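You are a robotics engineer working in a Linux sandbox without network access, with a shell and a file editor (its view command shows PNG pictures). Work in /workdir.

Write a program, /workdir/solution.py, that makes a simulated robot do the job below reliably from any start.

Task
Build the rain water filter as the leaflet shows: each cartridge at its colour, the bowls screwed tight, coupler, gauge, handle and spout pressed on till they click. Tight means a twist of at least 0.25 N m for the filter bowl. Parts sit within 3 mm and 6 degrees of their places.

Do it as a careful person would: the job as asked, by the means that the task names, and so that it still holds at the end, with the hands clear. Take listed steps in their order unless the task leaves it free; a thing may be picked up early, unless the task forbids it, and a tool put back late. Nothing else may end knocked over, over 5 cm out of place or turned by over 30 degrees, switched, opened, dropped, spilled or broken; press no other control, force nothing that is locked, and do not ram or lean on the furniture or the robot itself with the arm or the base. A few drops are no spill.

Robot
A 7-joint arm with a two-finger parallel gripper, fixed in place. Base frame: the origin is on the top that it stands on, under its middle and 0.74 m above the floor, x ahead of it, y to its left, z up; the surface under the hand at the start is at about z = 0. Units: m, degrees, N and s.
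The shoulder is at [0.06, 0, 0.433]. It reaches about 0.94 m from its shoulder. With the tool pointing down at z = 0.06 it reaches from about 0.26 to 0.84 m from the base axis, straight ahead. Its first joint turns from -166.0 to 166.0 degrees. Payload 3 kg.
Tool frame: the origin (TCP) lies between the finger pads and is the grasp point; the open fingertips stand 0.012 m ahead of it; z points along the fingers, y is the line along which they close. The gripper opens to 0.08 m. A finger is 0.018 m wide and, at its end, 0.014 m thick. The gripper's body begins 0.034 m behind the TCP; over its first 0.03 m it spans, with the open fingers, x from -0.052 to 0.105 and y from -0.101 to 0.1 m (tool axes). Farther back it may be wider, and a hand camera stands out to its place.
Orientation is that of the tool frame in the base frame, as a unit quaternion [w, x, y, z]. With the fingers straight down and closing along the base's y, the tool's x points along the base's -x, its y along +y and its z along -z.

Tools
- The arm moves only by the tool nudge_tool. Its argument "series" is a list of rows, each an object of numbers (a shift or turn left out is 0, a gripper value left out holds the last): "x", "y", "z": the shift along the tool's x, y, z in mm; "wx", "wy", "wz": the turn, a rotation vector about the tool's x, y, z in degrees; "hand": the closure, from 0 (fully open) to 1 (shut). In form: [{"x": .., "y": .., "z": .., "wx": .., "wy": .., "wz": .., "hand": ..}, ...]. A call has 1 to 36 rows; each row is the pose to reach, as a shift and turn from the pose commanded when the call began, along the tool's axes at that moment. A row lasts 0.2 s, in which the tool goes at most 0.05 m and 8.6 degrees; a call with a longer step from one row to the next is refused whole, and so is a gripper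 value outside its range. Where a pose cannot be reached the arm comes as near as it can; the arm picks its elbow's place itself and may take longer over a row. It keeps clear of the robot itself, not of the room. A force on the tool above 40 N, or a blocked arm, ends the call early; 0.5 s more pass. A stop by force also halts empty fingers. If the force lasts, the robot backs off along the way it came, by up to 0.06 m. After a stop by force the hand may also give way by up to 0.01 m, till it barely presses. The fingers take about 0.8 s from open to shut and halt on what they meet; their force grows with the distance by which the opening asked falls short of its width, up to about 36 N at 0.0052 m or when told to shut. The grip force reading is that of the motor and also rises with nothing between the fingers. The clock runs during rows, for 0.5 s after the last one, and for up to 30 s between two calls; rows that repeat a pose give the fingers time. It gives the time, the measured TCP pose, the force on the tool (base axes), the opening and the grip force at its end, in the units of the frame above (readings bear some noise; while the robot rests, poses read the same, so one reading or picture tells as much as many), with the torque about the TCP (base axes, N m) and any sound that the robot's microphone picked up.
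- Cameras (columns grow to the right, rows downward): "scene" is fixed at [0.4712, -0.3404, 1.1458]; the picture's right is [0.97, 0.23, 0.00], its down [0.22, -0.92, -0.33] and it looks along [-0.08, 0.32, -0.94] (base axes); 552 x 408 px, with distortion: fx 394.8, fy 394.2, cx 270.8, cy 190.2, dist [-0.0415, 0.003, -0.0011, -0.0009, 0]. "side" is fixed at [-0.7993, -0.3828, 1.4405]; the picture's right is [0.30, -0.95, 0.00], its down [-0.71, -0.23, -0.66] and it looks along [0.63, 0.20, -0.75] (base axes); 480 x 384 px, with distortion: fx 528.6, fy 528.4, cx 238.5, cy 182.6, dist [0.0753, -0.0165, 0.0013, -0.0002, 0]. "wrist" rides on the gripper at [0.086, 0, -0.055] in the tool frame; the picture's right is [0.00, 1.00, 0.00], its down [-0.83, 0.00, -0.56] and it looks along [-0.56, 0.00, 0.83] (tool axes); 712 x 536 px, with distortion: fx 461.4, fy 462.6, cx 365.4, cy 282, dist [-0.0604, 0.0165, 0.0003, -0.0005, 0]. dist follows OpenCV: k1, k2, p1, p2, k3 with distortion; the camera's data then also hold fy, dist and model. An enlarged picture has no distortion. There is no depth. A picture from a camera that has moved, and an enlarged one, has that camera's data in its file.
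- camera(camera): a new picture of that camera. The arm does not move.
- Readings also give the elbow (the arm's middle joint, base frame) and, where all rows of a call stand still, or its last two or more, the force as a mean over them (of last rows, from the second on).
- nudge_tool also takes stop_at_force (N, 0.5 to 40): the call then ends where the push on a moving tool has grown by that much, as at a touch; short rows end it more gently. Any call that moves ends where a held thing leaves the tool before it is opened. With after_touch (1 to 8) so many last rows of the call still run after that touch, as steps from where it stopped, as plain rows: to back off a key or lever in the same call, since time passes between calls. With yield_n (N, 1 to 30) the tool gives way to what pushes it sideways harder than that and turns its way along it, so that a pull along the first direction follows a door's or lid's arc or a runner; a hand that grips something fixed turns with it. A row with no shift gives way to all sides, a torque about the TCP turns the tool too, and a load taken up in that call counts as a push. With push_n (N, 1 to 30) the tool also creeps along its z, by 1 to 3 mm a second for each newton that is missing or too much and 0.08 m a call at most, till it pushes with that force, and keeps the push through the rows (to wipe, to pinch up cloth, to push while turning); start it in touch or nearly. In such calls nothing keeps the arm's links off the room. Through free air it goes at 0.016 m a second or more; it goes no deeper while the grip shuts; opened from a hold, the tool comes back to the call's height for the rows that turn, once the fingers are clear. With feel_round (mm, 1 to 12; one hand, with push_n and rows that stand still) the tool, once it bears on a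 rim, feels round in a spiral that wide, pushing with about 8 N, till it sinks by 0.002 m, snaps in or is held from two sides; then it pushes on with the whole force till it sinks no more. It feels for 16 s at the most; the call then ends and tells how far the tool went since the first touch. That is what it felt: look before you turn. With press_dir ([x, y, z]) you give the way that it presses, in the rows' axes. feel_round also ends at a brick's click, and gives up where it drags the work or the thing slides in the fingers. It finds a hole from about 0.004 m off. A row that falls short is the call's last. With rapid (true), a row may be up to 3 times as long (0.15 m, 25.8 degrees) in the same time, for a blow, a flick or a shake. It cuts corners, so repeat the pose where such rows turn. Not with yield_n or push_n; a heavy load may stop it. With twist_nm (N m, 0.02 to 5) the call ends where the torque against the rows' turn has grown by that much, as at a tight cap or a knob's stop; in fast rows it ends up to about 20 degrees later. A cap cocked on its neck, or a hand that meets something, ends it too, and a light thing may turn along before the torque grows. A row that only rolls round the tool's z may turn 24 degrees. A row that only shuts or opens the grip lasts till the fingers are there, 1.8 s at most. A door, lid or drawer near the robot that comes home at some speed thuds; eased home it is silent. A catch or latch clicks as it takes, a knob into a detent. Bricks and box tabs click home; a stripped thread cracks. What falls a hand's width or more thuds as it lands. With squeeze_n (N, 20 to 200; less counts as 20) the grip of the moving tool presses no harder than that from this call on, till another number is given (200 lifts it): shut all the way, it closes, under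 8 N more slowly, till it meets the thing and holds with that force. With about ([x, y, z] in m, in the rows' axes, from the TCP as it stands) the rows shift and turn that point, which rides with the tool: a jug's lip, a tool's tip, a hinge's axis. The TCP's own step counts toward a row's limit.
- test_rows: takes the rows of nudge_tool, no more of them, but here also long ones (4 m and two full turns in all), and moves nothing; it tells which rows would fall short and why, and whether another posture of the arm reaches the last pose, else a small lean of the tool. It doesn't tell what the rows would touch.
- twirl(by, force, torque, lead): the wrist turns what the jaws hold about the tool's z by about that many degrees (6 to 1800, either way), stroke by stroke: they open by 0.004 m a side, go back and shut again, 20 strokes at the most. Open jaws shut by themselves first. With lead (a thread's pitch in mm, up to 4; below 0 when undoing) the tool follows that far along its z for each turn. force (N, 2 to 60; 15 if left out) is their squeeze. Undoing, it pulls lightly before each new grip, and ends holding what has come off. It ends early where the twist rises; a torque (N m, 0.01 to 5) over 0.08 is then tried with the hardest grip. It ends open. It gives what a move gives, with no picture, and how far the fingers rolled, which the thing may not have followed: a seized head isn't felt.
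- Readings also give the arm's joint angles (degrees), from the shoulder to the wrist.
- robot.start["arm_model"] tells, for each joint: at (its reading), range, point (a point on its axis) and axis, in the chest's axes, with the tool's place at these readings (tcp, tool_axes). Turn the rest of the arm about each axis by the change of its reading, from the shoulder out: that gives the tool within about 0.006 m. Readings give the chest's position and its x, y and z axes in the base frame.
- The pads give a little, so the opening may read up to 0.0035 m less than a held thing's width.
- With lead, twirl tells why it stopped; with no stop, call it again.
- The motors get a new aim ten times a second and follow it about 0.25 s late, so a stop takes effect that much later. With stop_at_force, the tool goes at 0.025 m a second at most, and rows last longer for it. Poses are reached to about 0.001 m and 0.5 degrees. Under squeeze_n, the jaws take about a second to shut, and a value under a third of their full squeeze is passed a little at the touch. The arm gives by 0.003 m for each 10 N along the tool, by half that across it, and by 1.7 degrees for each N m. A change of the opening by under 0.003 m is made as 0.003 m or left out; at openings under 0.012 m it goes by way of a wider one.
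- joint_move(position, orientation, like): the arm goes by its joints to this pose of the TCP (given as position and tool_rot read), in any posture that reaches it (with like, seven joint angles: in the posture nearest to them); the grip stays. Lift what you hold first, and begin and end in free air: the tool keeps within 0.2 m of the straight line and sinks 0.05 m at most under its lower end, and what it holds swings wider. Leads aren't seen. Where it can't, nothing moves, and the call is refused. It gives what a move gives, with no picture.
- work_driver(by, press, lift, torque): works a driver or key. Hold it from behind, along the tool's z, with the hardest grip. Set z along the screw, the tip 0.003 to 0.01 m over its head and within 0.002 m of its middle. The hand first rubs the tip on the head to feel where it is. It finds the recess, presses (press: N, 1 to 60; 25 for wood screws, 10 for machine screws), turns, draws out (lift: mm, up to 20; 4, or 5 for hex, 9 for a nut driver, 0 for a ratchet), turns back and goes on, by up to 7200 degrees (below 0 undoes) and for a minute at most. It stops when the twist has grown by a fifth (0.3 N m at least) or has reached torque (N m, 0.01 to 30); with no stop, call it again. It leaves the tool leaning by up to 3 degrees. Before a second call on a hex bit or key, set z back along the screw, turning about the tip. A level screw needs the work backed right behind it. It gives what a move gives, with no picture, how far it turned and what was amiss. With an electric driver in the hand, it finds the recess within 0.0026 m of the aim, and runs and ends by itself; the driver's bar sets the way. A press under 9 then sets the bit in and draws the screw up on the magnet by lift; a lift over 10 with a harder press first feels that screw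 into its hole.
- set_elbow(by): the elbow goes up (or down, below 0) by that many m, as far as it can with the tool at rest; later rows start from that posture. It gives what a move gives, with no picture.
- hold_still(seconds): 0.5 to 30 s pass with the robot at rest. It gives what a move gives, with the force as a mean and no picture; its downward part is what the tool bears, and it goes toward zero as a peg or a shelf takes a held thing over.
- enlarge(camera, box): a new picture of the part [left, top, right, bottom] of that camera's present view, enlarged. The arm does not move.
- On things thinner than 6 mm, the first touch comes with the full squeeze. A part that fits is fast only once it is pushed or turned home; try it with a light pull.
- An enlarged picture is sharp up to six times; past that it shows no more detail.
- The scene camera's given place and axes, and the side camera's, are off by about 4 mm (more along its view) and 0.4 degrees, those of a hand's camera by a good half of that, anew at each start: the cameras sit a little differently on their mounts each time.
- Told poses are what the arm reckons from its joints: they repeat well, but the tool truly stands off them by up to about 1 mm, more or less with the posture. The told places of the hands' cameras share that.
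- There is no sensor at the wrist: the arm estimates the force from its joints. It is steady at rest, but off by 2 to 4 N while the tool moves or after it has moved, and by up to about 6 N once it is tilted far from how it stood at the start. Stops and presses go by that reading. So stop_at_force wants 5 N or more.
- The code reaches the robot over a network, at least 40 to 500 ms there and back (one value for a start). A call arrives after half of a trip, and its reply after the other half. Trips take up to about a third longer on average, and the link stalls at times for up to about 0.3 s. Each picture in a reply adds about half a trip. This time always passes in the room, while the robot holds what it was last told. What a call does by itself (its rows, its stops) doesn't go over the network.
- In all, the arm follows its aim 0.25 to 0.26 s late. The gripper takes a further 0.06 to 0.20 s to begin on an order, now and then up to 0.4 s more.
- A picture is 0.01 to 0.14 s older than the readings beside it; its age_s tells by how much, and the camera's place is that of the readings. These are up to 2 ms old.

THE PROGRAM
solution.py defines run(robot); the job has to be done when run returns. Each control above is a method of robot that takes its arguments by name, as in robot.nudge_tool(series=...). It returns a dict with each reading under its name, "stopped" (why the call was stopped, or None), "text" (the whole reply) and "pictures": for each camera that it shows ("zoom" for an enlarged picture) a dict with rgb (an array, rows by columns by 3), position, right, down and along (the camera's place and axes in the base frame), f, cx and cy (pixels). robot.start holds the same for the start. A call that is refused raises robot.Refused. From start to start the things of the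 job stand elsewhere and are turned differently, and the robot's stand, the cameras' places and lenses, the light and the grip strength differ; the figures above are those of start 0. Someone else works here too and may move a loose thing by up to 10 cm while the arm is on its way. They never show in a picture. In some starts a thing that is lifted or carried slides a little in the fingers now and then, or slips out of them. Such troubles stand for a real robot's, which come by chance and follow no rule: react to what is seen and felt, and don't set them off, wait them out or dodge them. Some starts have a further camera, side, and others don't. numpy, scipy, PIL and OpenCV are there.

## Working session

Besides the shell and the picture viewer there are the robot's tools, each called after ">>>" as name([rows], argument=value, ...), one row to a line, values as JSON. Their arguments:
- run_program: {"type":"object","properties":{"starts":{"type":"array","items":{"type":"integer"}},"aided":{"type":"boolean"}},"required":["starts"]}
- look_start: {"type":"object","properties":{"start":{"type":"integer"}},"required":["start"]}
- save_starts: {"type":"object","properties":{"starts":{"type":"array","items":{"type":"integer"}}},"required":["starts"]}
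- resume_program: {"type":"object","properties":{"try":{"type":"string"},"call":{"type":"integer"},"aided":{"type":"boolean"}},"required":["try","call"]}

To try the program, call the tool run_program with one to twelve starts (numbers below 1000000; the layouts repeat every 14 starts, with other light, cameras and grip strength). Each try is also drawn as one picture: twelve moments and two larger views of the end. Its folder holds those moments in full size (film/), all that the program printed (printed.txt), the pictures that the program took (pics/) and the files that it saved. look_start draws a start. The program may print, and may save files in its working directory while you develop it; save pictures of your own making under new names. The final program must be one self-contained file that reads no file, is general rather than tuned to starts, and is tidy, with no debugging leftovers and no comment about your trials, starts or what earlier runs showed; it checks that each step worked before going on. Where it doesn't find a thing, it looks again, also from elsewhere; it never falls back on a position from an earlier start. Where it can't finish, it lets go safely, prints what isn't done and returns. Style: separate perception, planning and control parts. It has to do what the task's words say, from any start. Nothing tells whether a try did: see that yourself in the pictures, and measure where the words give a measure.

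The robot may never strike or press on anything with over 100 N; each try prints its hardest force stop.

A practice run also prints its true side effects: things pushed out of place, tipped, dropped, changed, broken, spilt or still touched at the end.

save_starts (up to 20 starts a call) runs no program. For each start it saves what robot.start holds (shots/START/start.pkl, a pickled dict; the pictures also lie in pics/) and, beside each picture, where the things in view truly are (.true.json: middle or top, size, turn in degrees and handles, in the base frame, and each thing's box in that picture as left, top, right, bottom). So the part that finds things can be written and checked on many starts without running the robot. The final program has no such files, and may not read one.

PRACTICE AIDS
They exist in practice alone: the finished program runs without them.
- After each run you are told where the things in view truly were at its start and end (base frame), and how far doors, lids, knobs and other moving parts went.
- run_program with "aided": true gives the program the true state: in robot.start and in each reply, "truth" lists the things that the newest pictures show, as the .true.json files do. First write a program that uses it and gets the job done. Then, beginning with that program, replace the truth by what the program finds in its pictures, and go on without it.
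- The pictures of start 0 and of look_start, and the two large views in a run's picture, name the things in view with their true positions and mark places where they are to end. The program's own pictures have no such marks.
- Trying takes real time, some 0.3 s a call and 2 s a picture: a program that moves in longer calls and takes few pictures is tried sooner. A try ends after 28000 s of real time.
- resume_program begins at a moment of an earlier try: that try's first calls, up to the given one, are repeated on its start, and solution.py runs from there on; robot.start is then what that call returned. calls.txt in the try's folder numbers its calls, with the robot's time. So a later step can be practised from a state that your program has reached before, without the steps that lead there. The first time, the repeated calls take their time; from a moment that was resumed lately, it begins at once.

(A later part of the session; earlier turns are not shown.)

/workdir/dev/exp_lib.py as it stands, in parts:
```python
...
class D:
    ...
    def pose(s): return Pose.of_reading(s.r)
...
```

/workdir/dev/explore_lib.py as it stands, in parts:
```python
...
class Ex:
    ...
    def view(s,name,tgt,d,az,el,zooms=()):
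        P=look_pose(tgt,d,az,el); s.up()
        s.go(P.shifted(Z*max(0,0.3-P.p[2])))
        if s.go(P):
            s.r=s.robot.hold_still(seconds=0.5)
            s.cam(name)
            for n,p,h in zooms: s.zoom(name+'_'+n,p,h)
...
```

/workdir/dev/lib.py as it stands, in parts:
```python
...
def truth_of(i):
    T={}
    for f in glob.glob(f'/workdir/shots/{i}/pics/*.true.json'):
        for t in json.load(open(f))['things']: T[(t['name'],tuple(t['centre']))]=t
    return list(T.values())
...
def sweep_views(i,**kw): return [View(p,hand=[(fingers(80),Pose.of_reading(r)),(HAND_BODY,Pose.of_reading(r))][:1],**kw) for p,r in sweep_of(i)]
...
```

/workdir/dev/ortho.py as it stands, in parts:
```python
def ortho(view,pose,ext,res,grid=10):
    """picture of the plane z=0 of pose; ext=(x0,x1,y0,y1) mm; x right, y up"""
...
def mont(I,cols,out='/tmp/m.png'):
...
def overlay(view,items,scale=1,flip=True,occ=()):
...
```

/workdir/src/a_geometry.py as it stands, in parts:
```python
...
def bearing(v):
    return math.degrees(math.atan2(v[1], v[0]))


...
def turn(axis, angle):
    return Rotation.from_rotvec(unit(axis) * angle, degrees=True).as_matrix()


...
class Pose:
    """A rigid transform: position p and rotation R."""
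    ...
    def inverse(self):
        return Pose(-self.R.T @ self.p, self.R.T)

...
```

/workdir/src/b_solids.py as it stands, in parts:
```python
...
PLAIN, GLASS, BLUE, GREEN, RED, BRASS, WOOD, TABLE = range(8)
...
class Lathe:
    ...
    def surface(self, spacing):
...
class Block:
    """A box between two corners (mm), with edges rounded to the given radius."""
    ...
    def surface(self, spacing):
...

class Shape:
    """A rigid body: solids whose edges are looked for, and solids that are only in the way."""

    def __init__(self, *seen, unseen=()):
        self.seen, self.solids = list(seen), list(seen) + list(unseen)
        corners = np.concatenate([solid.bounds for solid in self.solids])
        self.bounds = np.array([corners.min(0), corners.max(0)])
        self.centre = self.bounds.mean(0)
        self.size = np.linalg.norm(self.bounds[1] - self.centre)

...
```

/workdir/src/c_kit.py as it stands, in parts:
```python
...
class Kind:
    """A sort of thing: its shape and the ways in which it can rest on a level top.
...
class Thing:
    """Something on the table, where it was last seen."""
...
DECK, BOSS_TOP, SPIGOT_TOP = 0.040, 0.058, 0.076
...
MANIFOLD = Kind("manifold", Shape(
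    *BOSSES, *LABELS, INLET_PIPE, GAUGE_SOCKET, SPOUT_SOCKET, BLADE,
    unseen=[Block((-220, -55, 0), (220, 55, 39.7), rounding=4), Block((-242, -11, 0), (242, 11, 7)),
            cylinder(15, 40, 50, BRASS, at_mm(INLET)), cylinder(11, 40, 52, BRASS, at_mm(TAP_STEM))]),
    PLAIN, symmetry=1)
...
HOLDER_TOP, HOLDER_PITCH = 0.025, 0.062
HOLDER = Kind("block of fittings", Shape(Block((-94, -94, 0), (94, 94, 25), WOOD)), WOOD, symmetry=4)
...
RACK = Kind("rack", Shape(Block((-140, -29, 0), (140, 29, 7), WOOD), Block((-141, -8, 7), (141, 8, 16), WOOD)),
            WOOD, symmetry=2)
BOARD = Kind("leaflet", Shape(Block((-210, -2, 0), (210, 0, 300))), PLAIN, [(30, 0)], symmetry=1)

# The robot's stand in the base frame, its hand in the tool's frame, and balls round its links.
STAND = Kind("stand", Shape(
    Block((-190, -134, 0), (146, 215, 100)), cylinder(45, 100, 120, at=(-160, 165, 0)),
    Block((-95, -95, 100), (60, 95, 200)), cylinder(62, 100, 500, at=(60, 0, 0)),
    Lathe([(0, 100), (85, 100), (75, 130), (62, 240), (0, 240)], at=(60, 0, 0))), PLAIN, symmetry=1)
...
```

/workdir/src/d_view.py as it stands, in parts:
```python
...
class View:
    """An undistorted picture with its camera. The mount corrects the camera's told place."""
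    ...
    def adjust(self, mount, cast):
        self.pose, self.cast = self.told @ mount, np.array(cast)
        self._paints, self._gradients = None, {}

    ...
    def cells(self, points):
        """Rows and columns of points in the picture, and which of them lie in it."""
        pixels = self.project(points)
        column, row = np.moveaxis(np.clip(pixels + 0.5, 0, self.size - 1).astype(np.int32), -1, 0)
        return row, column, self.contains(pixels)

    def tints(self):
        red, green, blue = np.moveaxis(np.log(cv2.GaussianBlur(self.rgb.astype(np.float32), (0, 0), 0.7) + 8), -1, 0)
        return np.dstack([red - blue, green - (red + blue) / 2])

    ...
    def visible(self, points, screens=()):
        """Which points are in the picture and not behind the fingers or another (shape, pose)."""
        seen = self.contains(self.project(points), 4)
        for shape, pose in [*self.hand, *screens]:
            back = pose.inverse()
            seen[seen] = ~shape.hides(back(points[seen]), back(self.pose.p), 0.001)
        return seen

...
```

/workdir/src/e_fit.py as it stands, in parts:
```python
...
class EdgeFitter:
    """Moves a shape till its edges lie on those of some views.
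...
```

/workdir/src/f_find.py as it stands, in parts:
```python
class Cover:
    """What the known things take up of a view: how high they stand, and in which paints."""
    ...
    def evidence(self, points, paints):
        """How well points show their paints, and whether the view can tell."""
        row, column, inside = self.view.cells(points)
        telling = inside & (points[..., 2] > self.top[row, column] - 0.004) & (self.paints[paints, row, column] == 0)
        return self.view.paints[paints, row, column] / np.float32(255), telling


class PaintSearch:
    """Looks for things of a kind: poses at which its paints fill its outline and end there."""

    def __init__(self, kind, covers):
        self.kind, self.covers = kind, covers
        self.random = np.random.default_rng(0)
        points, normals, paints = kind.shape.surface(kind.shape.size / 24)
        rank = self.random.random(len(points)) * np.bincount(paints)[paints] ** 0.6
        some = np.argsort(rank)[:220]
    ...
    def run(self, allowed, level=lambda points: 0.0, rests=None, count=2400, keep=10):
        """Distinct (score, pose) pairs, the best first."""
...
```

View /tmp/m.png

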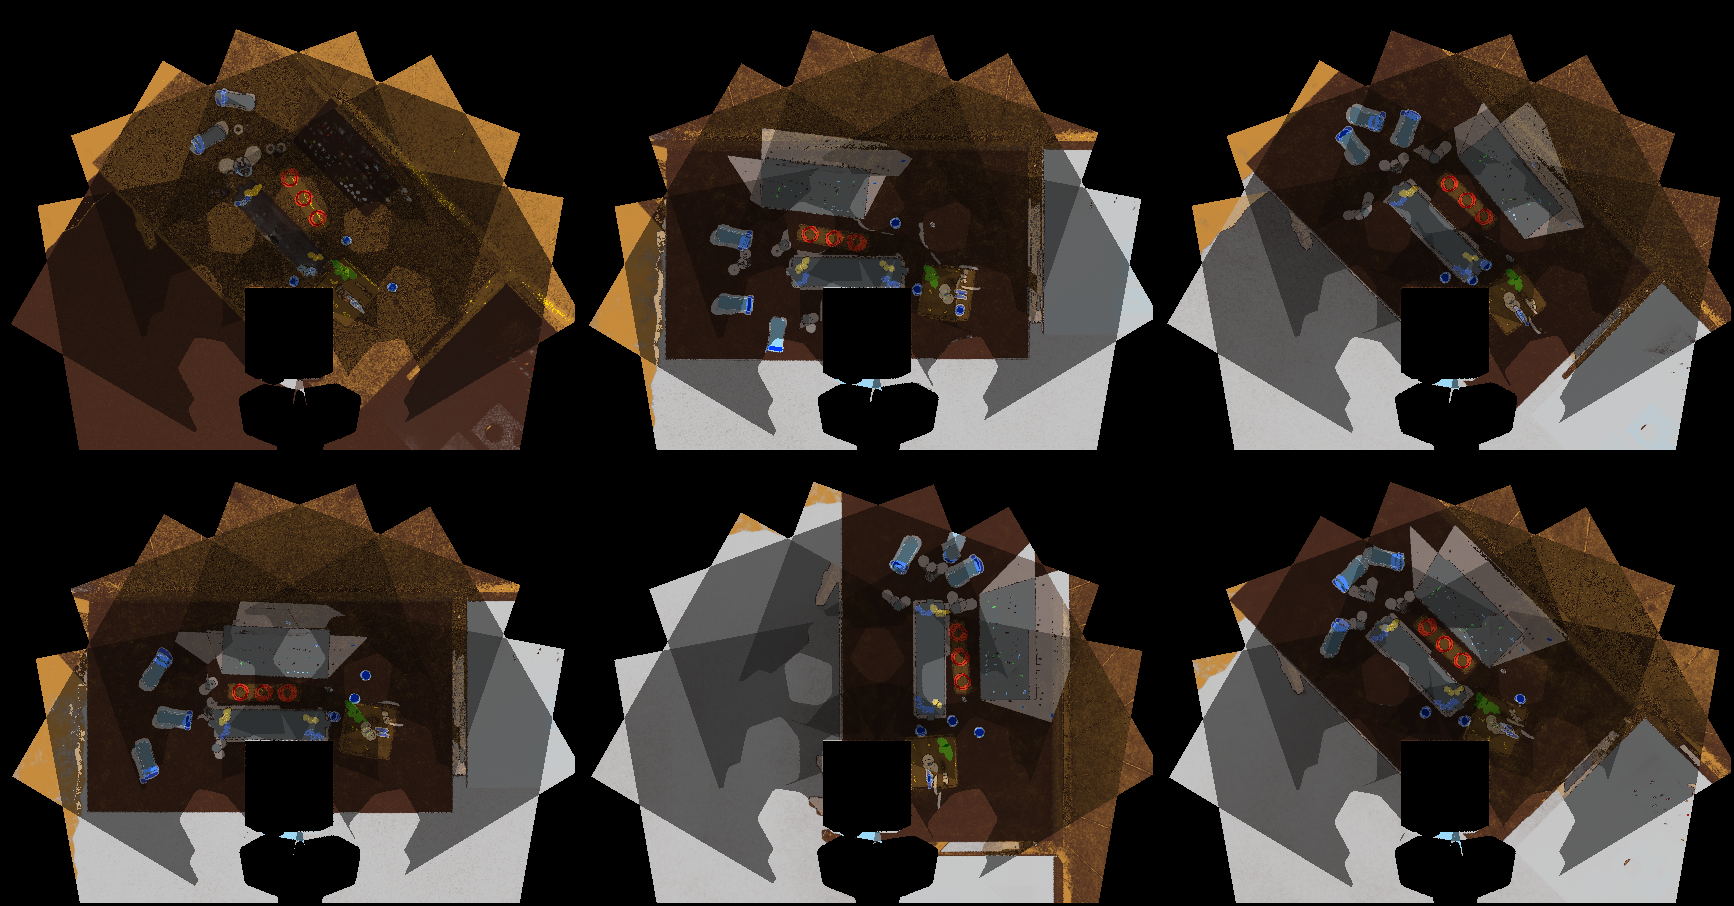

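```bash
cd /workdir; cat > /tmp/t1.py <<'E'
exec(open('/workdir/dev/lib.py').read())
def guessM(i):
    S=[t for t in truth_of(i) if t['name']=='bowl seal']; c=np.mean([t['centre'] for t in S],0); yaw=S[0]['yaw']+180; R=turn(Z,yaw); return Pose([*(c+R[:,1]*.115)[:2],0],R)
for i in range(13):
    V=sweep_views(i); M=guessM(i)
    deck=M(np.array([(x,y,.04) for x in np.arange(-.14,.14,.005) for y in np.arange(-.04,.03,.005)]))
    tab=M(np.array([(x,y,0) for x in np.arange(-.6,.6,.01) for y in np.arange(-.22,-.16,.01)]))
    s=''
    for v in V:
        T=v.tints()
        for P in (deck,tab):
            r,c,ins=v.cells(P); ins&=v.visible(P)
            s+=('%5.2f %6.3f'%tuple(np.median(T[r[ins],c[ins]],0))+'(%3d)'%np.median(v.rgb[r[ins],c[ins],1]) if ins.mean()>.3 else ' '*17)+' ' if v in V[1:5] else ''
        s+='|'
    print('%2d'%i,s)
E
python3 /tmp/t1.py 2>&1
```

```text
 0 | 0.13 -0.001(177)                   | 0.13 -0.001(195)  0.55 -0.014( 98) | 0.13 -0.001(192)  0.55 -0.014( 96) |                   0.55 -0.014( 93) ||
 1 |-0.03 -0.008(166)  0.38 -0.019( 74) |-0.02 -0.008(182)  0.37 -0.018( 84) |                   0.37 -0.017( 91) |                                    ||
 2 | 0.17 -0.008(163)  0.57 -0.015( 79) | 0.17 -0.008(158)  0.57 -0.017( 79) | 0.16 -0.007(170)  0.57 -0.015( 85) |                   0.59 -0.017( 77) ||
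 3 |                   0.39 -0.016( 77) |-0.02 -0.006(147)  0.38 -0.016( 74) |-0.02 -0.006(150)  0.38 -0.017( 73) |-0.02 -0.008(159)  0.38 -0.018( 74) ||
 4 | 0.11 -0.011(168)  0.54 -0.027( 78) | 0.11 -0.011(158)  0.54 -0.026( 73) | 0.11 -0.011(152)  0.54 -0.024( 68) | 0.11 -0.010(167)  0.54 -0.023( 74) ||
 5 |-0.05  0.015(228)  0.36  0.003( 98) |-0.05  0.015(236)  0.36  0.001(110) |-0.05  0.014(230)  0.37  0.001(110) |-0.05  0.014(235)  0.37  0.000(115) ||
 6 | 0.05  0.018( 74)  0.34  0.013( 84) | 0.09  0.016( 96)  0.35  0.009( 91) | 0.28  0.015( 84)  0.36  0.010( 80) |-0.03  0.017(164)  0.36  0.011( 85) ||
 7 | 0.04 -0.031(186)  0.45 -0.046( 95) | 0.04 -0.031(176)  0.45 -0.046( 93) | 0.04 -0.031(158)  0.45 -0.044( 79) | 0.04 -0.031(164)  0.45 -0.045( 85) ||
 8 | 0.06 -0.003(176)                   | 0.06 -0.003(178)  0.47 -0.014( 89) | 0.06 -0.003(162)  0.48 -0.013( 79) | 0.06 -0.001(187)  0.48 -0.012( 86) ||
 9 |                   0.51 -0.045( 85) | 0.10 -0.031(188)  0.49 -0.043( 90) | 0.10 -0.032(174)  0.48 -0.039( 89) | 0.10 -0.032(184)  0.50 -0.041( 90) ||
10 |-0.03  0.012(247)  0.36 -0.000(111) |-0.04  0.012(215)  0.35  0.001(101) |-0.04  0.012(217)                   |                                    ||
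11 |-0.08  0.004(162)  0.02  0.001( 81) |-0.07  0.004(176)  0.01  0.007(122) |-0.07  0.005(162)  0.07  0.001( 72) |                   0.31  0.005( 74) ||
12 | 0.09  0.018(163)  0.49  0.007( 82) | 0.09  0.017(164)  0.50  0.007( 82) | 0.09  0.017(172)  0.51  0.008( 83) | 0.09  0.018(168)  0.51  0.010( 79) ||
```

```bash
cd /workdir; python3 - <<'E'
s=open('src/f_find.py').read()
add='''def colour_cast(views):
    """The light's tint: the one under which the most pixels are plain and the most are table."""
    tints = np.concatenate([view.tints()[::3, ::3].reshape(-1, 2) for view in views])
    cell, low = np.array([0.01, 0.003]), np.array([-1.0, -0.3])
    counts = ndimage.gaussian_filter(np.histogram2d(*((tints - low) / cell).T, np.arange(201) - 0.5)[0], 1.5)
    casts = np.mgrid[-25:35, -25:25].reshape(2, -1).T * cell
    plain, table = (ndimage.map_coordinates(counts, ((casts + View.TINTS[paint] - low) / cell).T, order=1)
                    for paint in (PLAIN, TABLE))
    return casts[(plain * table).argmax()]


'''
plan='''class Plan:
    """The paints that some views show on a level plane: from -0.5 to 0.5, and 0 where none can tell."""

    CELL, CORNER, CELLS = 0.004, np.array([-0.5, -1.15]), (576, 450)

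    def __init__(self, covers, height):
        rows, columns = np.indices(self.CELLS)
        points = np.dstack([np.dstack([columns, rows]) * self.CELL + self.CORNER, np.full(self.CELLS, height)])
        paints = np.arange(len(View.TINTS))[:, None, None]
        shown, telling = np.moveaxis([cover.evidence(points, paints) for cover in covers], 1, 0)
        self.paints = ((shown - 0.5) * telling).sum(0) / np.maximum(telling.sum(0), 1)

    def table_corners(self):
        """The rectangle round the biggest patch of bare table."""
        bare = cv2.GaussianBlur(self.paints[TABLE], (0, 0), 1.0) > 0.35
        _, labels, stats, _ = cv2.connectedComponentsWithStats(
            cv2.morphologyEx(bare.astype(np.uint8), cv2.MORPH_OPEN, np.ones((7, 7), np.uint8)))
        patch = np.argwhere(labels == 1 + stats[1:, cv2.CC_STAT_AREA].argmax())[:, ::-1]
        corners = cv2.boxPoints(cv2.minAreaRect(patch.astype(np.int32))) * self.CELL + self.CORNER
        return np.column_stack([corners, np.zeros(4)])

    def match(self, kind):
        """The pose at which the top of a big, flat thing best fits the plan."""
        points, normals, paints = kind.shape.surface(self.CELL / 2)
        order = [index for index in np.argsort(points[:, 2]) if normals[index, 2] > 0.7]
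        half = int(kind.shape.size / self.CELL) + 6
        best = (-np.inf, None)
        for yaw in range(0, 360 // len(kind.twins), 3):
            top = np.full((2 * half + 1,) * 2, -1)
            columns, rows = np.round(points[order] @ turn(Z, yaw).T / self.CELL + half).astype(int).T[:2]
            top[rows, columns] = paints[order]
            halo = ndimage.binary_dilation(top >= 0, iterations=5) & ~ndimage.binary_dilation(top >= 0)
            score = 0.0
            for paint in np.unique(paints):
                weights = (top == paint) / (top == paint).sum()
                weights = weights - halo / halo.sum() if paint == kind.paint else 0.3 * weights
                score = score + cv2.filter2D(self.paints[paint], -1, weights, borderType=cv2.BORDER_CONSTANT)
            if score.max() > best[0]:
                row, column = np.unravel_index(score.argmax(), score.shape)
                best = (score.max(), Pose([*(np.array([column, row]) * self.CELL + self.CORNER), 0], turn(Z, yaw)))
        return best


'''
s=add+s.replace('class PaintSearch:',plan+'class PaintSearch:')
open('src/f_find.py','w').write(s)
E
cat > /tmp/t1.py <<'E'
exec(open('/workdir/dev/lib.py').read())
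def reach(p,slack): return (np.hypot(p[:,0]-.06,p[:,1])<.95+slack)
out={}; I=[]
for i in range(13):
    V=sweep_views(i); t=time.time()
    cast=colour_cast(V)
    for v in V: v.adjust(Pose(),cast)
    things=[Thing(STAND,Pose())]
    tab=Plan([Cover(v,things) for v in V],0.).table_corners(); s='%d cast %s table %.2f x %.2f %.0f'%(i,cast,*sorted([np.linalg.norm(tab[0]-tab[1]),np.linalg.norm(tab[2]-tab[1])]),bearing(tab[0]-tab[1])%90)
    for k,h in ((MANIFOLD,DECK),(HOLDER,HOLDER_TOP),(RACK,.01)):
        sc,p=Plan([Cover(v,things,tab) for v in V],h).match(k)
        f=EdgeFitter(V,k.shape,p,[.004,.004,0,0,0,2]).run(600); things.append(Thing(k,f.pose))
        s+=' | %.2f %s %.1f s%.2f'%(sc,f.pose.p[:2].round(3),bearing(f.pose.R[:,0]),f.support)
    F=PaintSearch(BOARD,[Cover(v,things,tab) for v in V]).run(reach,count=3000,keep=5)
    f=EdgeFitter(V,BOARD.shape,F[0][1],[.015,.015,0,0,0,4]).run(1500); things.append(Thing(BOARD,f.pose)); rel=things[1].pose.inverse()@f.pose
    print(s,'| B %.2f s%.2f'%(F[0][0],f.support),rel.p.round(3),'%.0f'%bearing(rel.R[:,0]),'%.1fs'%(time.time()-t), things[1].pose.inverse()(tab)[:,:2].min(0).round(2),things[1].pose.inverse()(tab)[:,:2].max(0).round(2))
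    out[i]=(cast,tab,[(t.kind.name,t.pose.p,t.pose.R) for t in things])
pickle.dump(out,open('/tmp/furn.pkl','wb'))
E
python3 /tmp/t1.py 2>&1 | sed 's/np.float64//g'
```

```text
0 cast [0.15  0.003] table 0.83 x 0.99 45 | 0.65 [0.379 0.069] 44.7 s0.42 | 0.44 [ 0.135 -0.191] 49.1 s0.41 | 0.54 [ 0.502 -0.018] 35.2 s0.62 | B 0.79 s0.19 [ 0.05  -0.399  0.001] 39 7.8s [-0.73 -0.52] [0.27 0.31]
1 cast [-0.01  -0.003] table 0.87 x 0.88 90 | 0.61 [0.211 0.319] 89.5 s0.38 | 0.56 [ 0.231 -0.086] 89.6 s0.38 | 0.40 [0.338 0.409] 85.5 s0.50 | B 0.87 s0.41 [ 0.037 -0.233  0.001] 13 7.7s [-0.72 -0.53] [0.16 0.34]
2 cast [ 0.16  -0.003] table 0.65 x 0.85 0 | 0.23 [0.217 0.124] 90.2 s0.40 | 0.63 [ 0.129 -0.279] 82.2 s0.50 | 0.22 [ 0.004 -0.112] -0.7 s0.25 | B 0.59 s0.55 [ 0.135 -0.231  0.001] -7 7.5s [-0.72 -0.5 ] [-0.07  0.35]
3 cast [-0.02  -0.003] table 0.75 x 0.92 0 | 0.43 [0.214 0.126] 90.6 s0.40 | 0.21 [0.176 0.254] -0.1 s0.31 | 0.31 [0.348 0.117] 88.4 s0.48 | B 0.74 s0.22 [ 0.11  -0.255  0.001] -7 7.2s [-0.03 -0.57] [0.73 0.35]
4 cast [ 0.13  -0.006] table 0.88 x 1.46 45 | 0.72 [0.378 0.074] 44.9 s0.58 | 0.61 [ 0.157 -0.234] 40.5 s0.62 | 0.58 [ 0.445 -0.022] 44.9 s0.63 | B 0.75 s0.48 [ 0.024 -0.249  0.001] 1 7.3s [-0.73 -0.52] [0.73 0.36]
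5 cast [-0.05   0.015] table 0.86 x 1.44 45 | 0.69 [0.377 0.077] 45.3 s0.51 | 0.62 [ 0.119 -0.245] 48.3 s0.59 | 0.57 [ 0.453 -0.006] 41.8 s0.64 | B 0.72 s0.24 [ 0.082 -0.236  0.001] -2 7.4s [-0.73 -0.52] [0.72 0.36]
6 cast [-0.06   0.018] table 0.87 x 1.45 45 | 0.74 [0.378 0.074] 45.0 s0.48 | 0.56 [ 0.099 -0.232] 36.2 s0.53 | 0.57 [ 0.497 -0.044] 47.1 s0.70 | B 0.69 s0.18 [-0.109 -0.312  0.001] 28 7.7s [-0.73 -0.52] [0.72 0.35]
7 cast [ 0.05 -0.03] table 0.88 x 1.47 90 | 0.60 [0.215 0.126] 91.1 s0.42 | 0.59 [ 0.158 -0.283] 69.4 s0.53 | 0.51 [0.346 0.051] 85.2 s0.48 | B 0.68 s0.19 [-0.004 -0.324  0.001] 25 7.6s [-0.75 -0.54] [0.74 0.38]
8 cast [0.08  0.003] table 0.88 x 1.45 45 | 0.63 [0.38  0.073] 44.9 s0.44 | 0.54 [ 0.121 -0.228] 57.4 s0.47 | 0.54 [ 0.482 -0.03 ] 31.3 s0.65 | B 0.76 s0.53 [ 0.067 -0.262  0.001] -3 7.3s [-0.73 -0.52] [0.72 0.35]
9 cast [ 0.1   -0.033] table 0.62 x 0.87 0 | 0.24 [0.217 0.118] 89.9 s0.50 | 0.16 [0.186 0.247] -0.7 s0.29 | 0.21 [0.147 0.313] -0.8 s0.19 | B 0.63 s0.23 [-0.04  -0.223  0.001] 124 7.4s [ 0.1  -0.52] [0.72 0.35]
10 cast [-0.05   0.009] table 0.42 x 1.00 0 | 0.79 [ 0.47  -0.213] 0.5 s0.48 | 0.23 [ 0.598 -0.174] 0.1 s0.27 | 0.24 [ 0.389 -0.241] 0.3 s0.23 | B 0.43 s0.18 [ 0.32  -0.214  0.001] -112 7.6s [-0.32 -0.08] [0.69 0.35]
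11 cast [-0.09   0.003] table 0.87 x 1.05 45 | 0.73 [0.449 0.145] 45.2 s0.56 | 0.27 [ 0.215 -0.164] 69.2 s0.55 | 0.61 [0.533 0.044] 47.8 s0.74 | B 0.76 s0.25 [-0.    -0.171  0.001] 6 7.6s [-0.34 -0.52] [0.72 0.35]
12 cast [0.11  0.018] table 0.87 x 1.46 45 | 0.69 [0.38  0.075] 44.9 s0.60 | 0.50 [ 0.137 -0.201] 44.9 s0.55 | 0.60 [ 0.464 -0.044] 47.1 s0.70 | B 0.70 s0.16 [-0.032 -0.343  0.001] 28 7.7s [-0.73 -0.52] [0.73 0.36]
```

```bash
cd /workdir; python3 - <<'E'
s=open('src/f_find.py').read()
s=s.replace('"""The rectangle round the biggest patch of bare table."""','"""The rectangle round the big patches of bare table."""')
s=s.replace("patch = np.argwhere(labels == 1 + stats[1:, cv2.CC_STAT_AREA].argmax())[:, ::-1]","areas = stats[:, cv2.CC_STAT_AREA]\n        patch = np.argwhere((labels > 0) & (areas[labels] > 0.1 * areas[1:].max()))[:, ::-1]")
open('src/f_find.py','w').write(s)
E
python3 /tmp/t1.py 2>&1 | sed 's/np.float64//g' | cut -c1-260
cat >> dev/lib.py <<'E'
KINDS={k.name:k for k in globals().copy().values() if isinstance(k,Kind)}
def furn(i):
    cast,tab,T=pickle.load(open('/tmp/furn.pkl','rb'))[i]
    return sweep_views(i,cast=cast),tab,[Thing(KINDS[n],Pose(p,R)) for n,p,R in T]
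E
cat > /tmp/t2.py <<'E'
exec(open('/workdir/dev/lib.py').read())
I=[]
for i,ks in ((4,(2,3,4)),(2,(1,2,3))):
    V,tab,T=furn(i)
    for k in ks: I.append(cv2.resize(overlay(V[k],[(t.kind.shape,t.pose) for t in T[1:]]),None,fx=.85,fy=.85,interpolation=cv2.INTER_AREA))
mont(I,3)
E
python3 /tmp/t2.py
```

```text
0 cast [0.15  0.003] table 0.87 x 1.46 45 | 0.65 [0.379 0.069] 44.7 s0.42 | 0.44 [ 0.135 -0.191] 49.1 s0.41 | 0.54 [ 0.502 -0.018] 35.2 s0.62 | B 0.80 s0.27 [-0.017 -0.418  0.001] 46 7.6s [-0.73 -0.52] [0.73 0.36]
1 cast [-0.01  -0.003] table 0.88 x 1.45 0 | 0.74 [0.211 0.319] 89.5 s0.39 | 0.56 [ 0.231 -0.086] 89.6 s0.38 | 0.55 [0.338 0.409] 85.4 s0.50 | B 0.87 s0.35 [ 0.045 -0.235  0.001] 10 7.3s [-0.73 -0.54] [0.73 0.35]
2 cast [ 0.16  -0.003] table 0.89 x 1.45 0 | 0.63 [0.217 0.124] 90.2 s0.40 | 0.63 [ 0.129 -0.279] 82.2 s0.50 | 0.56 [0.348 0.175] 82.0 s0.40 | B 0.70 s0.55 [ 0.135 -0.231  0.001] -7 7.3s [-0.72 -0.54] [0.73 0.36]
3 cast [-0.02  -0.003] table 0.92 x 1.46 0 | 0.66 [0.213 0.126] 91.0 s0.38 | 0.65 [ 0.154 -0.28 ] 69.3 s0.47 | 0.55 [0.348 0.117] 88.4 s0.47 | B 0.62 s0.19 [ 0.069 -0.384  0.001] 48 7.7s [-0.75 -0.58] [0.73 0.37]
4 cast [ 0.13  -0.006] table 0.88 x 1.46 45 | 0.72 [0.378 0.074] 44.9 s0.58 | 0.61 [ 0.157 -0.234] 40.5 s0.62 | 0.58 [ 0.445 -0.022] 44.9 s0.63 | B 0.75 s0.48 [ 0.024 -0.249  0.001] 1 7.4s [-0.73 -0.52] [0.73 0.36]
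5 cast [-0.05   0.015] table 0.86 x 1.44 45 | 0.69 [0.377 0.077] 45.3 s0.51 | 0.62 [ 0.119 -0.245] 48.3 s0.59 | 0.57 [ 0.453 -0.006] 41.8 s0.64 | B 0.72 s0.24 [ 0.082 -0.236  0.001] -2 7.6s [-0.73 -0.52] [0.72 0.36]
6 cast [-0.06   0.018] table 0.87 x 1.45 45 | 0.74 [0.378 0.074] 45.0 s0.48 | 0.56 [ 0.099 -0.232] 36.2 s0.53 | 0.57 [ 0.497 -0.044] 47.1 s0.70 | B 0.69 s0.18 [-0.109 -0.312  0.001] 28 7.8s [-0.73 -0.52] [0.72 0.35]
7 cast [ 0.05 -0.03] table 0.88 x 1.47 90 | 0.60 [0.215 0.126] 91.1 s0.42 | 0.59 [ 0.158 -0.283] 69.4 s0.53 | 0.51 [0.346 0.051] 85.2 s0.48 | B 0.68 s0.19 [-0.004 -0.324  0.001] 25 8.1s [-0.75 -0.54] [0.74 0.38]
8 cast [0.08  0.003] table 0.88 x 1.45 45 | 0.63 [0.38  0.073] 44.9 s0.44 | 0.54 [ 0.121 -0.228] 57.4 s0.47 | 0.54 [ 0.482 -0.03 ] 31.3 s0.65 | B 0.76 s0.53 [ 0.067 -0.262  0.001] -3 8.0s [-0.73 -0.52] [0.72 0.35]
9 cast [ 0.1   -0.033] table 0.87 x 1.45 90 | 0.60 [0.217 0.118] 89.9 s0.50 | 0.65 [ 0.189 -0.28 ] 80.3 s0.55 | 0.57 [0.341 0.143] 89.1 s0.63 | B 0.56 s0.19 [-0.011 -0.262  0.001] 28 8.2s [-0.73 -0.52] [0.73 0.35]
10 cast [-0.05   0.009] table 0.84 x 1.41 1 | 0.77 [ 0.47  -0.213] 0.5 s0.48 | 0.57 [ 0.065 -0.219] 3.6 s0.49 | 0.59 [ 0.478 -0.329] 5.7 s0.65 | B 0.72 s0.15 [ 0.024 -0.266  0.001] 39 7.9s [-0.73 -0.49] [0.69 0.36]
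11 cast [-0.09   0.003] table 0.87 x 1.45 45 | 0.73 [0.449 0.145] 45.2 s0.56 | 0.58 [ 0.215 -0.164] 69.1 s0.56 | 0.61 [0.533 0.044] 47.8 s0.74 | B 0.68 s0.16 [-0.037 -0.229  0.001] 25 8.3s [-0.73 -0.52] [0.72 0.36]
12 cast [0.11  0.018] table 0.87 x 1.46 45 | 0.69 [0.38  0.075] 44.9 s0.60 | 0.50 [ 0.137 -0.201] 44.9 s0.55 | 0.60 [ 0.464 -0.044] 47.1 s0.70 | B 0.70 s0.16 [-0.032 -0.343  0.001] 28 7.9s [-0.73 -0.52] [0.73 0.36]
```

View /tmp/m.png

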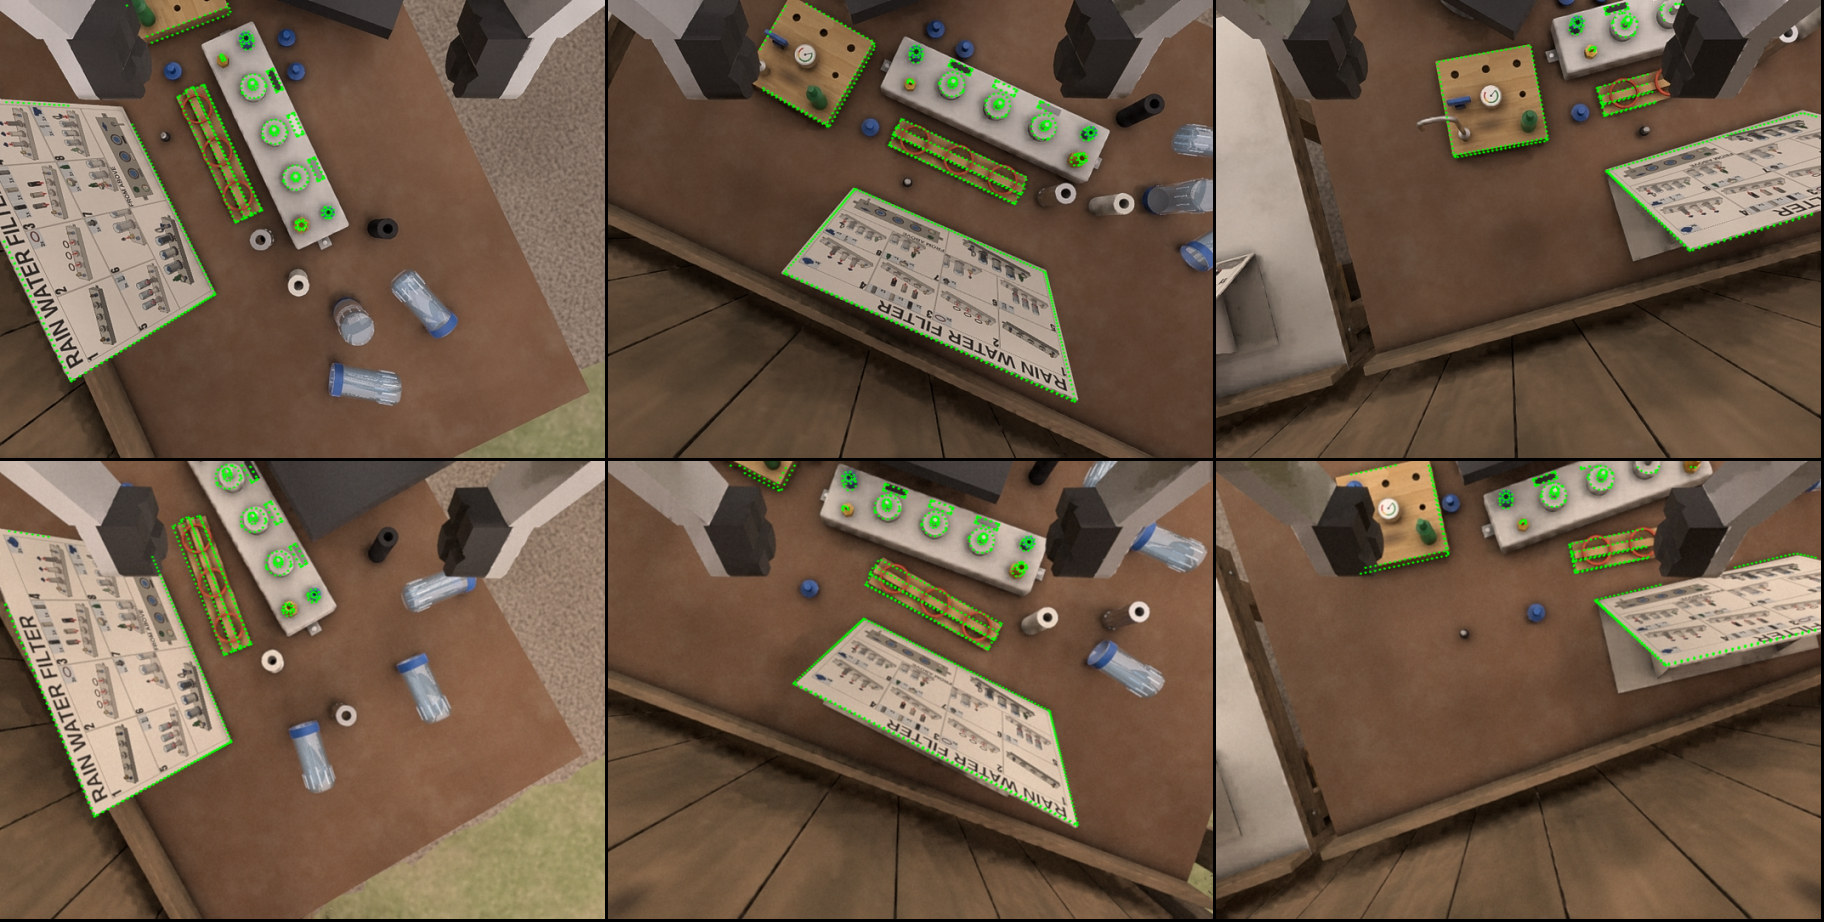

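```bash
cd /workdir; cat > /tmp/t2.py <<'E'
exec(open('/workdir/dev/lib.py').read())
I=[]
for i,ks in ((4,(4,)),(2,(3,4))):
    V,tab,T=furn(i); B=T[-1].pose; F=Pose([*B.p[:2],0],turn(Z,bearing(B.R[:,0])))
    for k in ks: I.append(ortho(V[k],F,(-300,100,-260,60),.8,50))
mont(I,3)
E
python3 /tmp/t2.py
```

```text
(no output)
```

View /tmp/m.png

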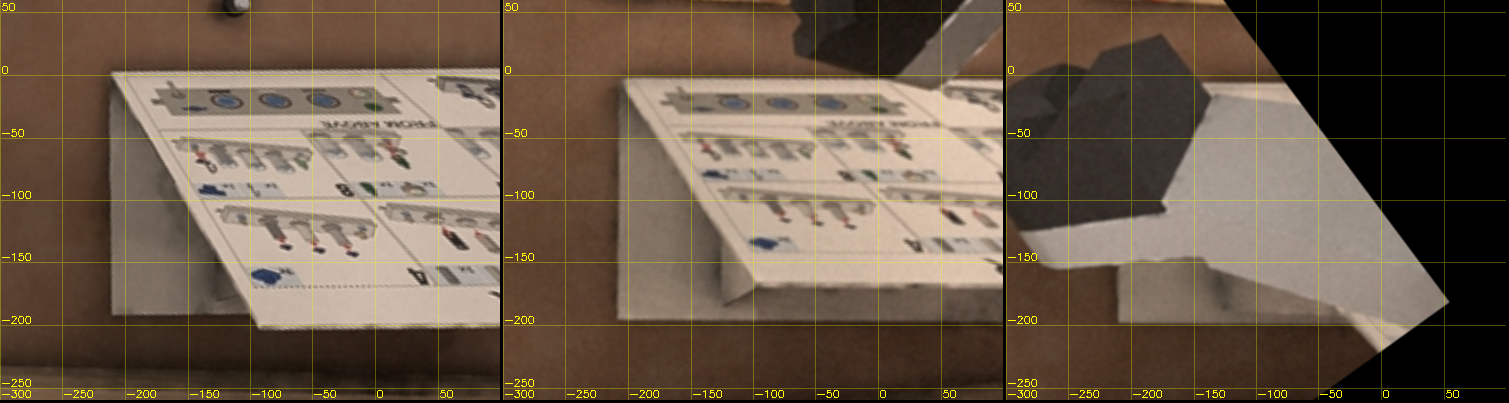

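```bash
cd /workdir; python3 - <<'E'
s=open('src/b_solids.py').read()
s=s.replace('''class Shape:
''','''class Leaning:
    """A solid that is given in a frame of its own."""

    def __init__(self, solid, pose):
        self.solid, self.pose, self.paint = solid, pose, solid.paint
        corners = pose(list(itertools.product(*solid.bounds.T)))
        self.bounds = np.array([corners.min(0), corners.max(0)])

    def distance(self, points):
        return self.solid.distance(self.pose.inverse()(points))

    def surface(self, spacing):
        points, normals = self.solid.surface(spacing)
        return self.pose(points), normals @ self.pose.R.T

    def edges(self, eye, spacing):
        return [(self.pose(points), tangents @ self.pose.R.T)
                for points, tangents in self.solid.edges(self.pose.inverse()(eye), spacing)]


class Shape:
''')
open('src/b_solids.py','w').write(s)
s=open('src/c_kit.py').read()
s=s.replace('''BOARD = Kind("leaflet", Shape(Block((-210, -2, 0), (210, 0, 300))), PLAIN, [(30, 0)], symmetry=1)''','''BOARD = Kind("leaflet", Shape(
    Leaning(Block((-210, -2, 0), (210, 0, 300)), Pose((0, 0.097, 0.001), turn(X, 30))),
    unseen=[Block((-210, -97, 0), (210, 95, 2)), Leaning(Block((-128, -12, 0), (128, 0, 262)), Pose((0, -0.075, 0), turn(X, -5)))]),
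    PLAIN, symmetry=1)''')
open('src/c_kit.py','w').write(s)
s=open('src/f_find.py').read()
s=s.replace('''        self.paints = ((shown - 0.5) * telling).sum(0) / np.maximum(telling.sum(0), 1)
''','''        mean = ((shown - 0.5) * telling).sum(0) / np.maximum(telling.sum(0), 1)
        self.paints = ((mean + np.where(telling, shown - 0.5, mean).min(0)) / 2).astype(np.float32)
''')
s=s.replace('''for yaw in range(0, 360 // len(kind.twins), 3):''','''for yaw in range(0, 360 // len(kind.twins), 3):''')
open('src/f_find.py','w').write(s)
E
cat > /tmp/t1.py <<'E'
exec(open('/workdir/dev/lib.py').read())
out={}; I=[]
for i in range(13):
    V=sweep_views(i); t=time.time()
    cast=colour_cast(V)
    for v in V: v.adjust(Pose(),cast)
    things=[Thing(STAND,Pose())]
    tab=Plan([Cover(v,things) for v in V],0.).table_corners(); s='%d %.2f x %.2f'%(i,*sorted([np.linalg.norm(tab[0]-tab[1]),np.linalg.norm(tab[2]-tab[1])]))
    for k,h in ((MANIFOLD,DECK),(HOLDER,HOLDER_TOP),(RACK,.01),(BOARD,0.002)):
        sc,p=Plan([Cover(v,things,tab) for v in V],h).match(k)
        d=k.shape.size*.025
        f=max([EdgeFitter(V,k.shape,q,[d,d,0,0,0,2]).run(800) for q in (p,p@Pose(R=turn(Z,180)))[:1+(len(k.twins)==1)]],key=lambda f:f.support); things.append(Thing(k,f.pose))
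        s+=' | %.2f %s %.1f s%.2f'%(sc,f.pose.p[:2].round(3),bearing(f.pose.R[:,0]),f.support)
    rel=things[1].pose.inverse()@f.pose
    print(s,rel.p.round(3),'%.0f'%bearing(rel.R[:,0]),'%.1fs'%(time.time()-t), things[1].pose.inverse()(tab)[:,1].min(0).round(2))
    out[i]=(cast,tab,[(t.kind.name,t.pose.p,t.pose.R) for t in things])
pickle.dump(out,open('/tmp/furn.pkl','wb'))
E
python3 /tmp/t1.py 2>&1 | sed 's/np.float64//g'
```

```text
0 0.87 x 1.46 | 0.65 [0.379 0.069] 44.7 s0.42 | 0.43 [ 0.135 -0.191] 49.1 s0.41 | 0.49 [ 0.502 -0.018] 35.2 s0.62 | 0.51 [ 0.651 -0.189] 44.4 s0.50 [ 0.013 -0.374  0.   ] -0 9.9s -0.52
1 0.88 x 1.45 | 0.64 [0.211 0.319] 89.5 s0.38 | 0.48 [ 0.231 -0.086] 89.6 s0.38 | 0.45 [0.338 0.409] 85.5 s0.50 | 0.63 [0.541 0.377] 99.4 s0.36 [ 0.06 -0.33  0.  ] 10 9.5s -0.54
2 0.89 x 1.45 | 0.59 [0.217 0.124] 90.2 s0.40 | 0.60 [ 0.129 -0.279] 82.2 s0.50 | 0.50 [0.348 0.175] 82.0 s0.40 | 0.78 [0.544 0.249] 83.4 s0.56 [ 0.124 -0.328  0.   ] -7 9.4s -0.54
3 0.92 x 1.46 | 0.64 [0.215 0.126] 90.5 s0.40 | 0.64 [ 0.154 -0.28 ] 69.3 s0.47 | 0.50 [0.348 0.117] 88.4 s0.48 | 0.76 [0.544 0.223] 77.2 s0.47 [ 0.094 -0.33   0.   ] -13 9.5s -0.57
4 0.87 x 1.46 | 0.70 [0.378 0.074] 44.9 s0.58 | 0.60 [ 0.157 -0.234] 40.5 s0.62 | 0.51 [ 0.445 -0.022] 44.9 s0.63 | 0.59 [ 0.641 -0.152] 46.4 s0.48 [ 0.027 -0.346  0.   ] 1 9.4s -0.52
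5 0.86 x 1.44 | 0.70 [0.377 0.077] 45.3 s0.51 | 0.60 [ 0.119 -0.245] 48.3 s0.59 | 0.52 [ 0.453 -0.006] 41.8 s0.64 | 0.70 [ 0.664 -0.089] 36.3 s0.68 [ 0.085 -0.321  0.   ] -9 9.7s -0.51
6 0.87 x 1.45 | 0.74 [0.378 0.074] 45.0 s0.48 | 0.56 [ 0.099 -0.232] 36.1 s0.53 | 0.54 [ 0.497 -0.044] 47.1 s0.70 | 0.73 [ 0.568 -0.22 ] 39.1 s0.61 [-0.073 -0.342  0.   ] -6 10.1s -0.52
7 0.88 x 1.46 | 0.59 [0.215 0.126] 90.9 s0.42 | 0.58 [ 0.158 -0.283] 69.4 s0.53 | 0.45 [0.344 0.051] 86.4 s0.40 | 0.79 [0.564 0.108] 77.8 s0.49 [-0.024 -0.349  0.   ] -13 11.0s -0.54
8 0.87 x 1.45 | 0.65 [0.38  0.073] 44.9 s0.44 | 0.53 [ 0.121 -0.228] 57.4 s0.47 | 0.51 [ 0.482 -0.03 ] 31.3 s0.65 | 0.60 [ 0.676 -0.138] 41.5 s0.55 [ 0.061 -0.359  0.   ] -3 10.1s -0.52
9 0.87 x 1.45 | 0.60 [0.217 0.118] 89.8 s0.49 | 0.63 [ 0.189 -0.28 ] 80.3 s0.55 | 0.52 [0.341 0.143] 89.1 s0.63 | 0.84 [0.504 0.095] 87.2 s0.48 [-0.022 -0.286  0.   ] -3 10.0s -0.52
10 0.84 x 1.41 | 0.75 [ 0.47  -0.213] 0.5 s0.48 | 0.55 [ 0.065 -0.219] 3.6 s0.50 | 0.54 [ 0.478 -0.329] 5.7 s0.65 | 0.58 [ 0.521 -0.507] 0.7 s0.71 [ 0.048 -0.295  0.   ] 0 9.7s -0.49
11 0.87 x 1.45 | 0.73 [0.449 0.145] 45.2 s0.56 | 0.56 [ 0.215 -0.164] 69.1 s0.56 | 0.57 [0.533 0.044] 47.8 s0.74 | 0.69 [ 0.656 -0.052] 44.9 s0.52 [ 0.006 -0.286  0.   ] -0 9.8s -0.52
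12 0.87 x 1.45 | 0.70 [0.38  0.075] 44.9 s0.60 | 0.50 [ 0.137 -0.201] 44.9 s0.55 | 0.55 [ 0.464 -0.044] 47.1 s0.70 | 0.68 [ 0.616 -0.174] 41.5 s0.52 [-0.008 -0.343  0.   ] -3 9.7s -0.52
```

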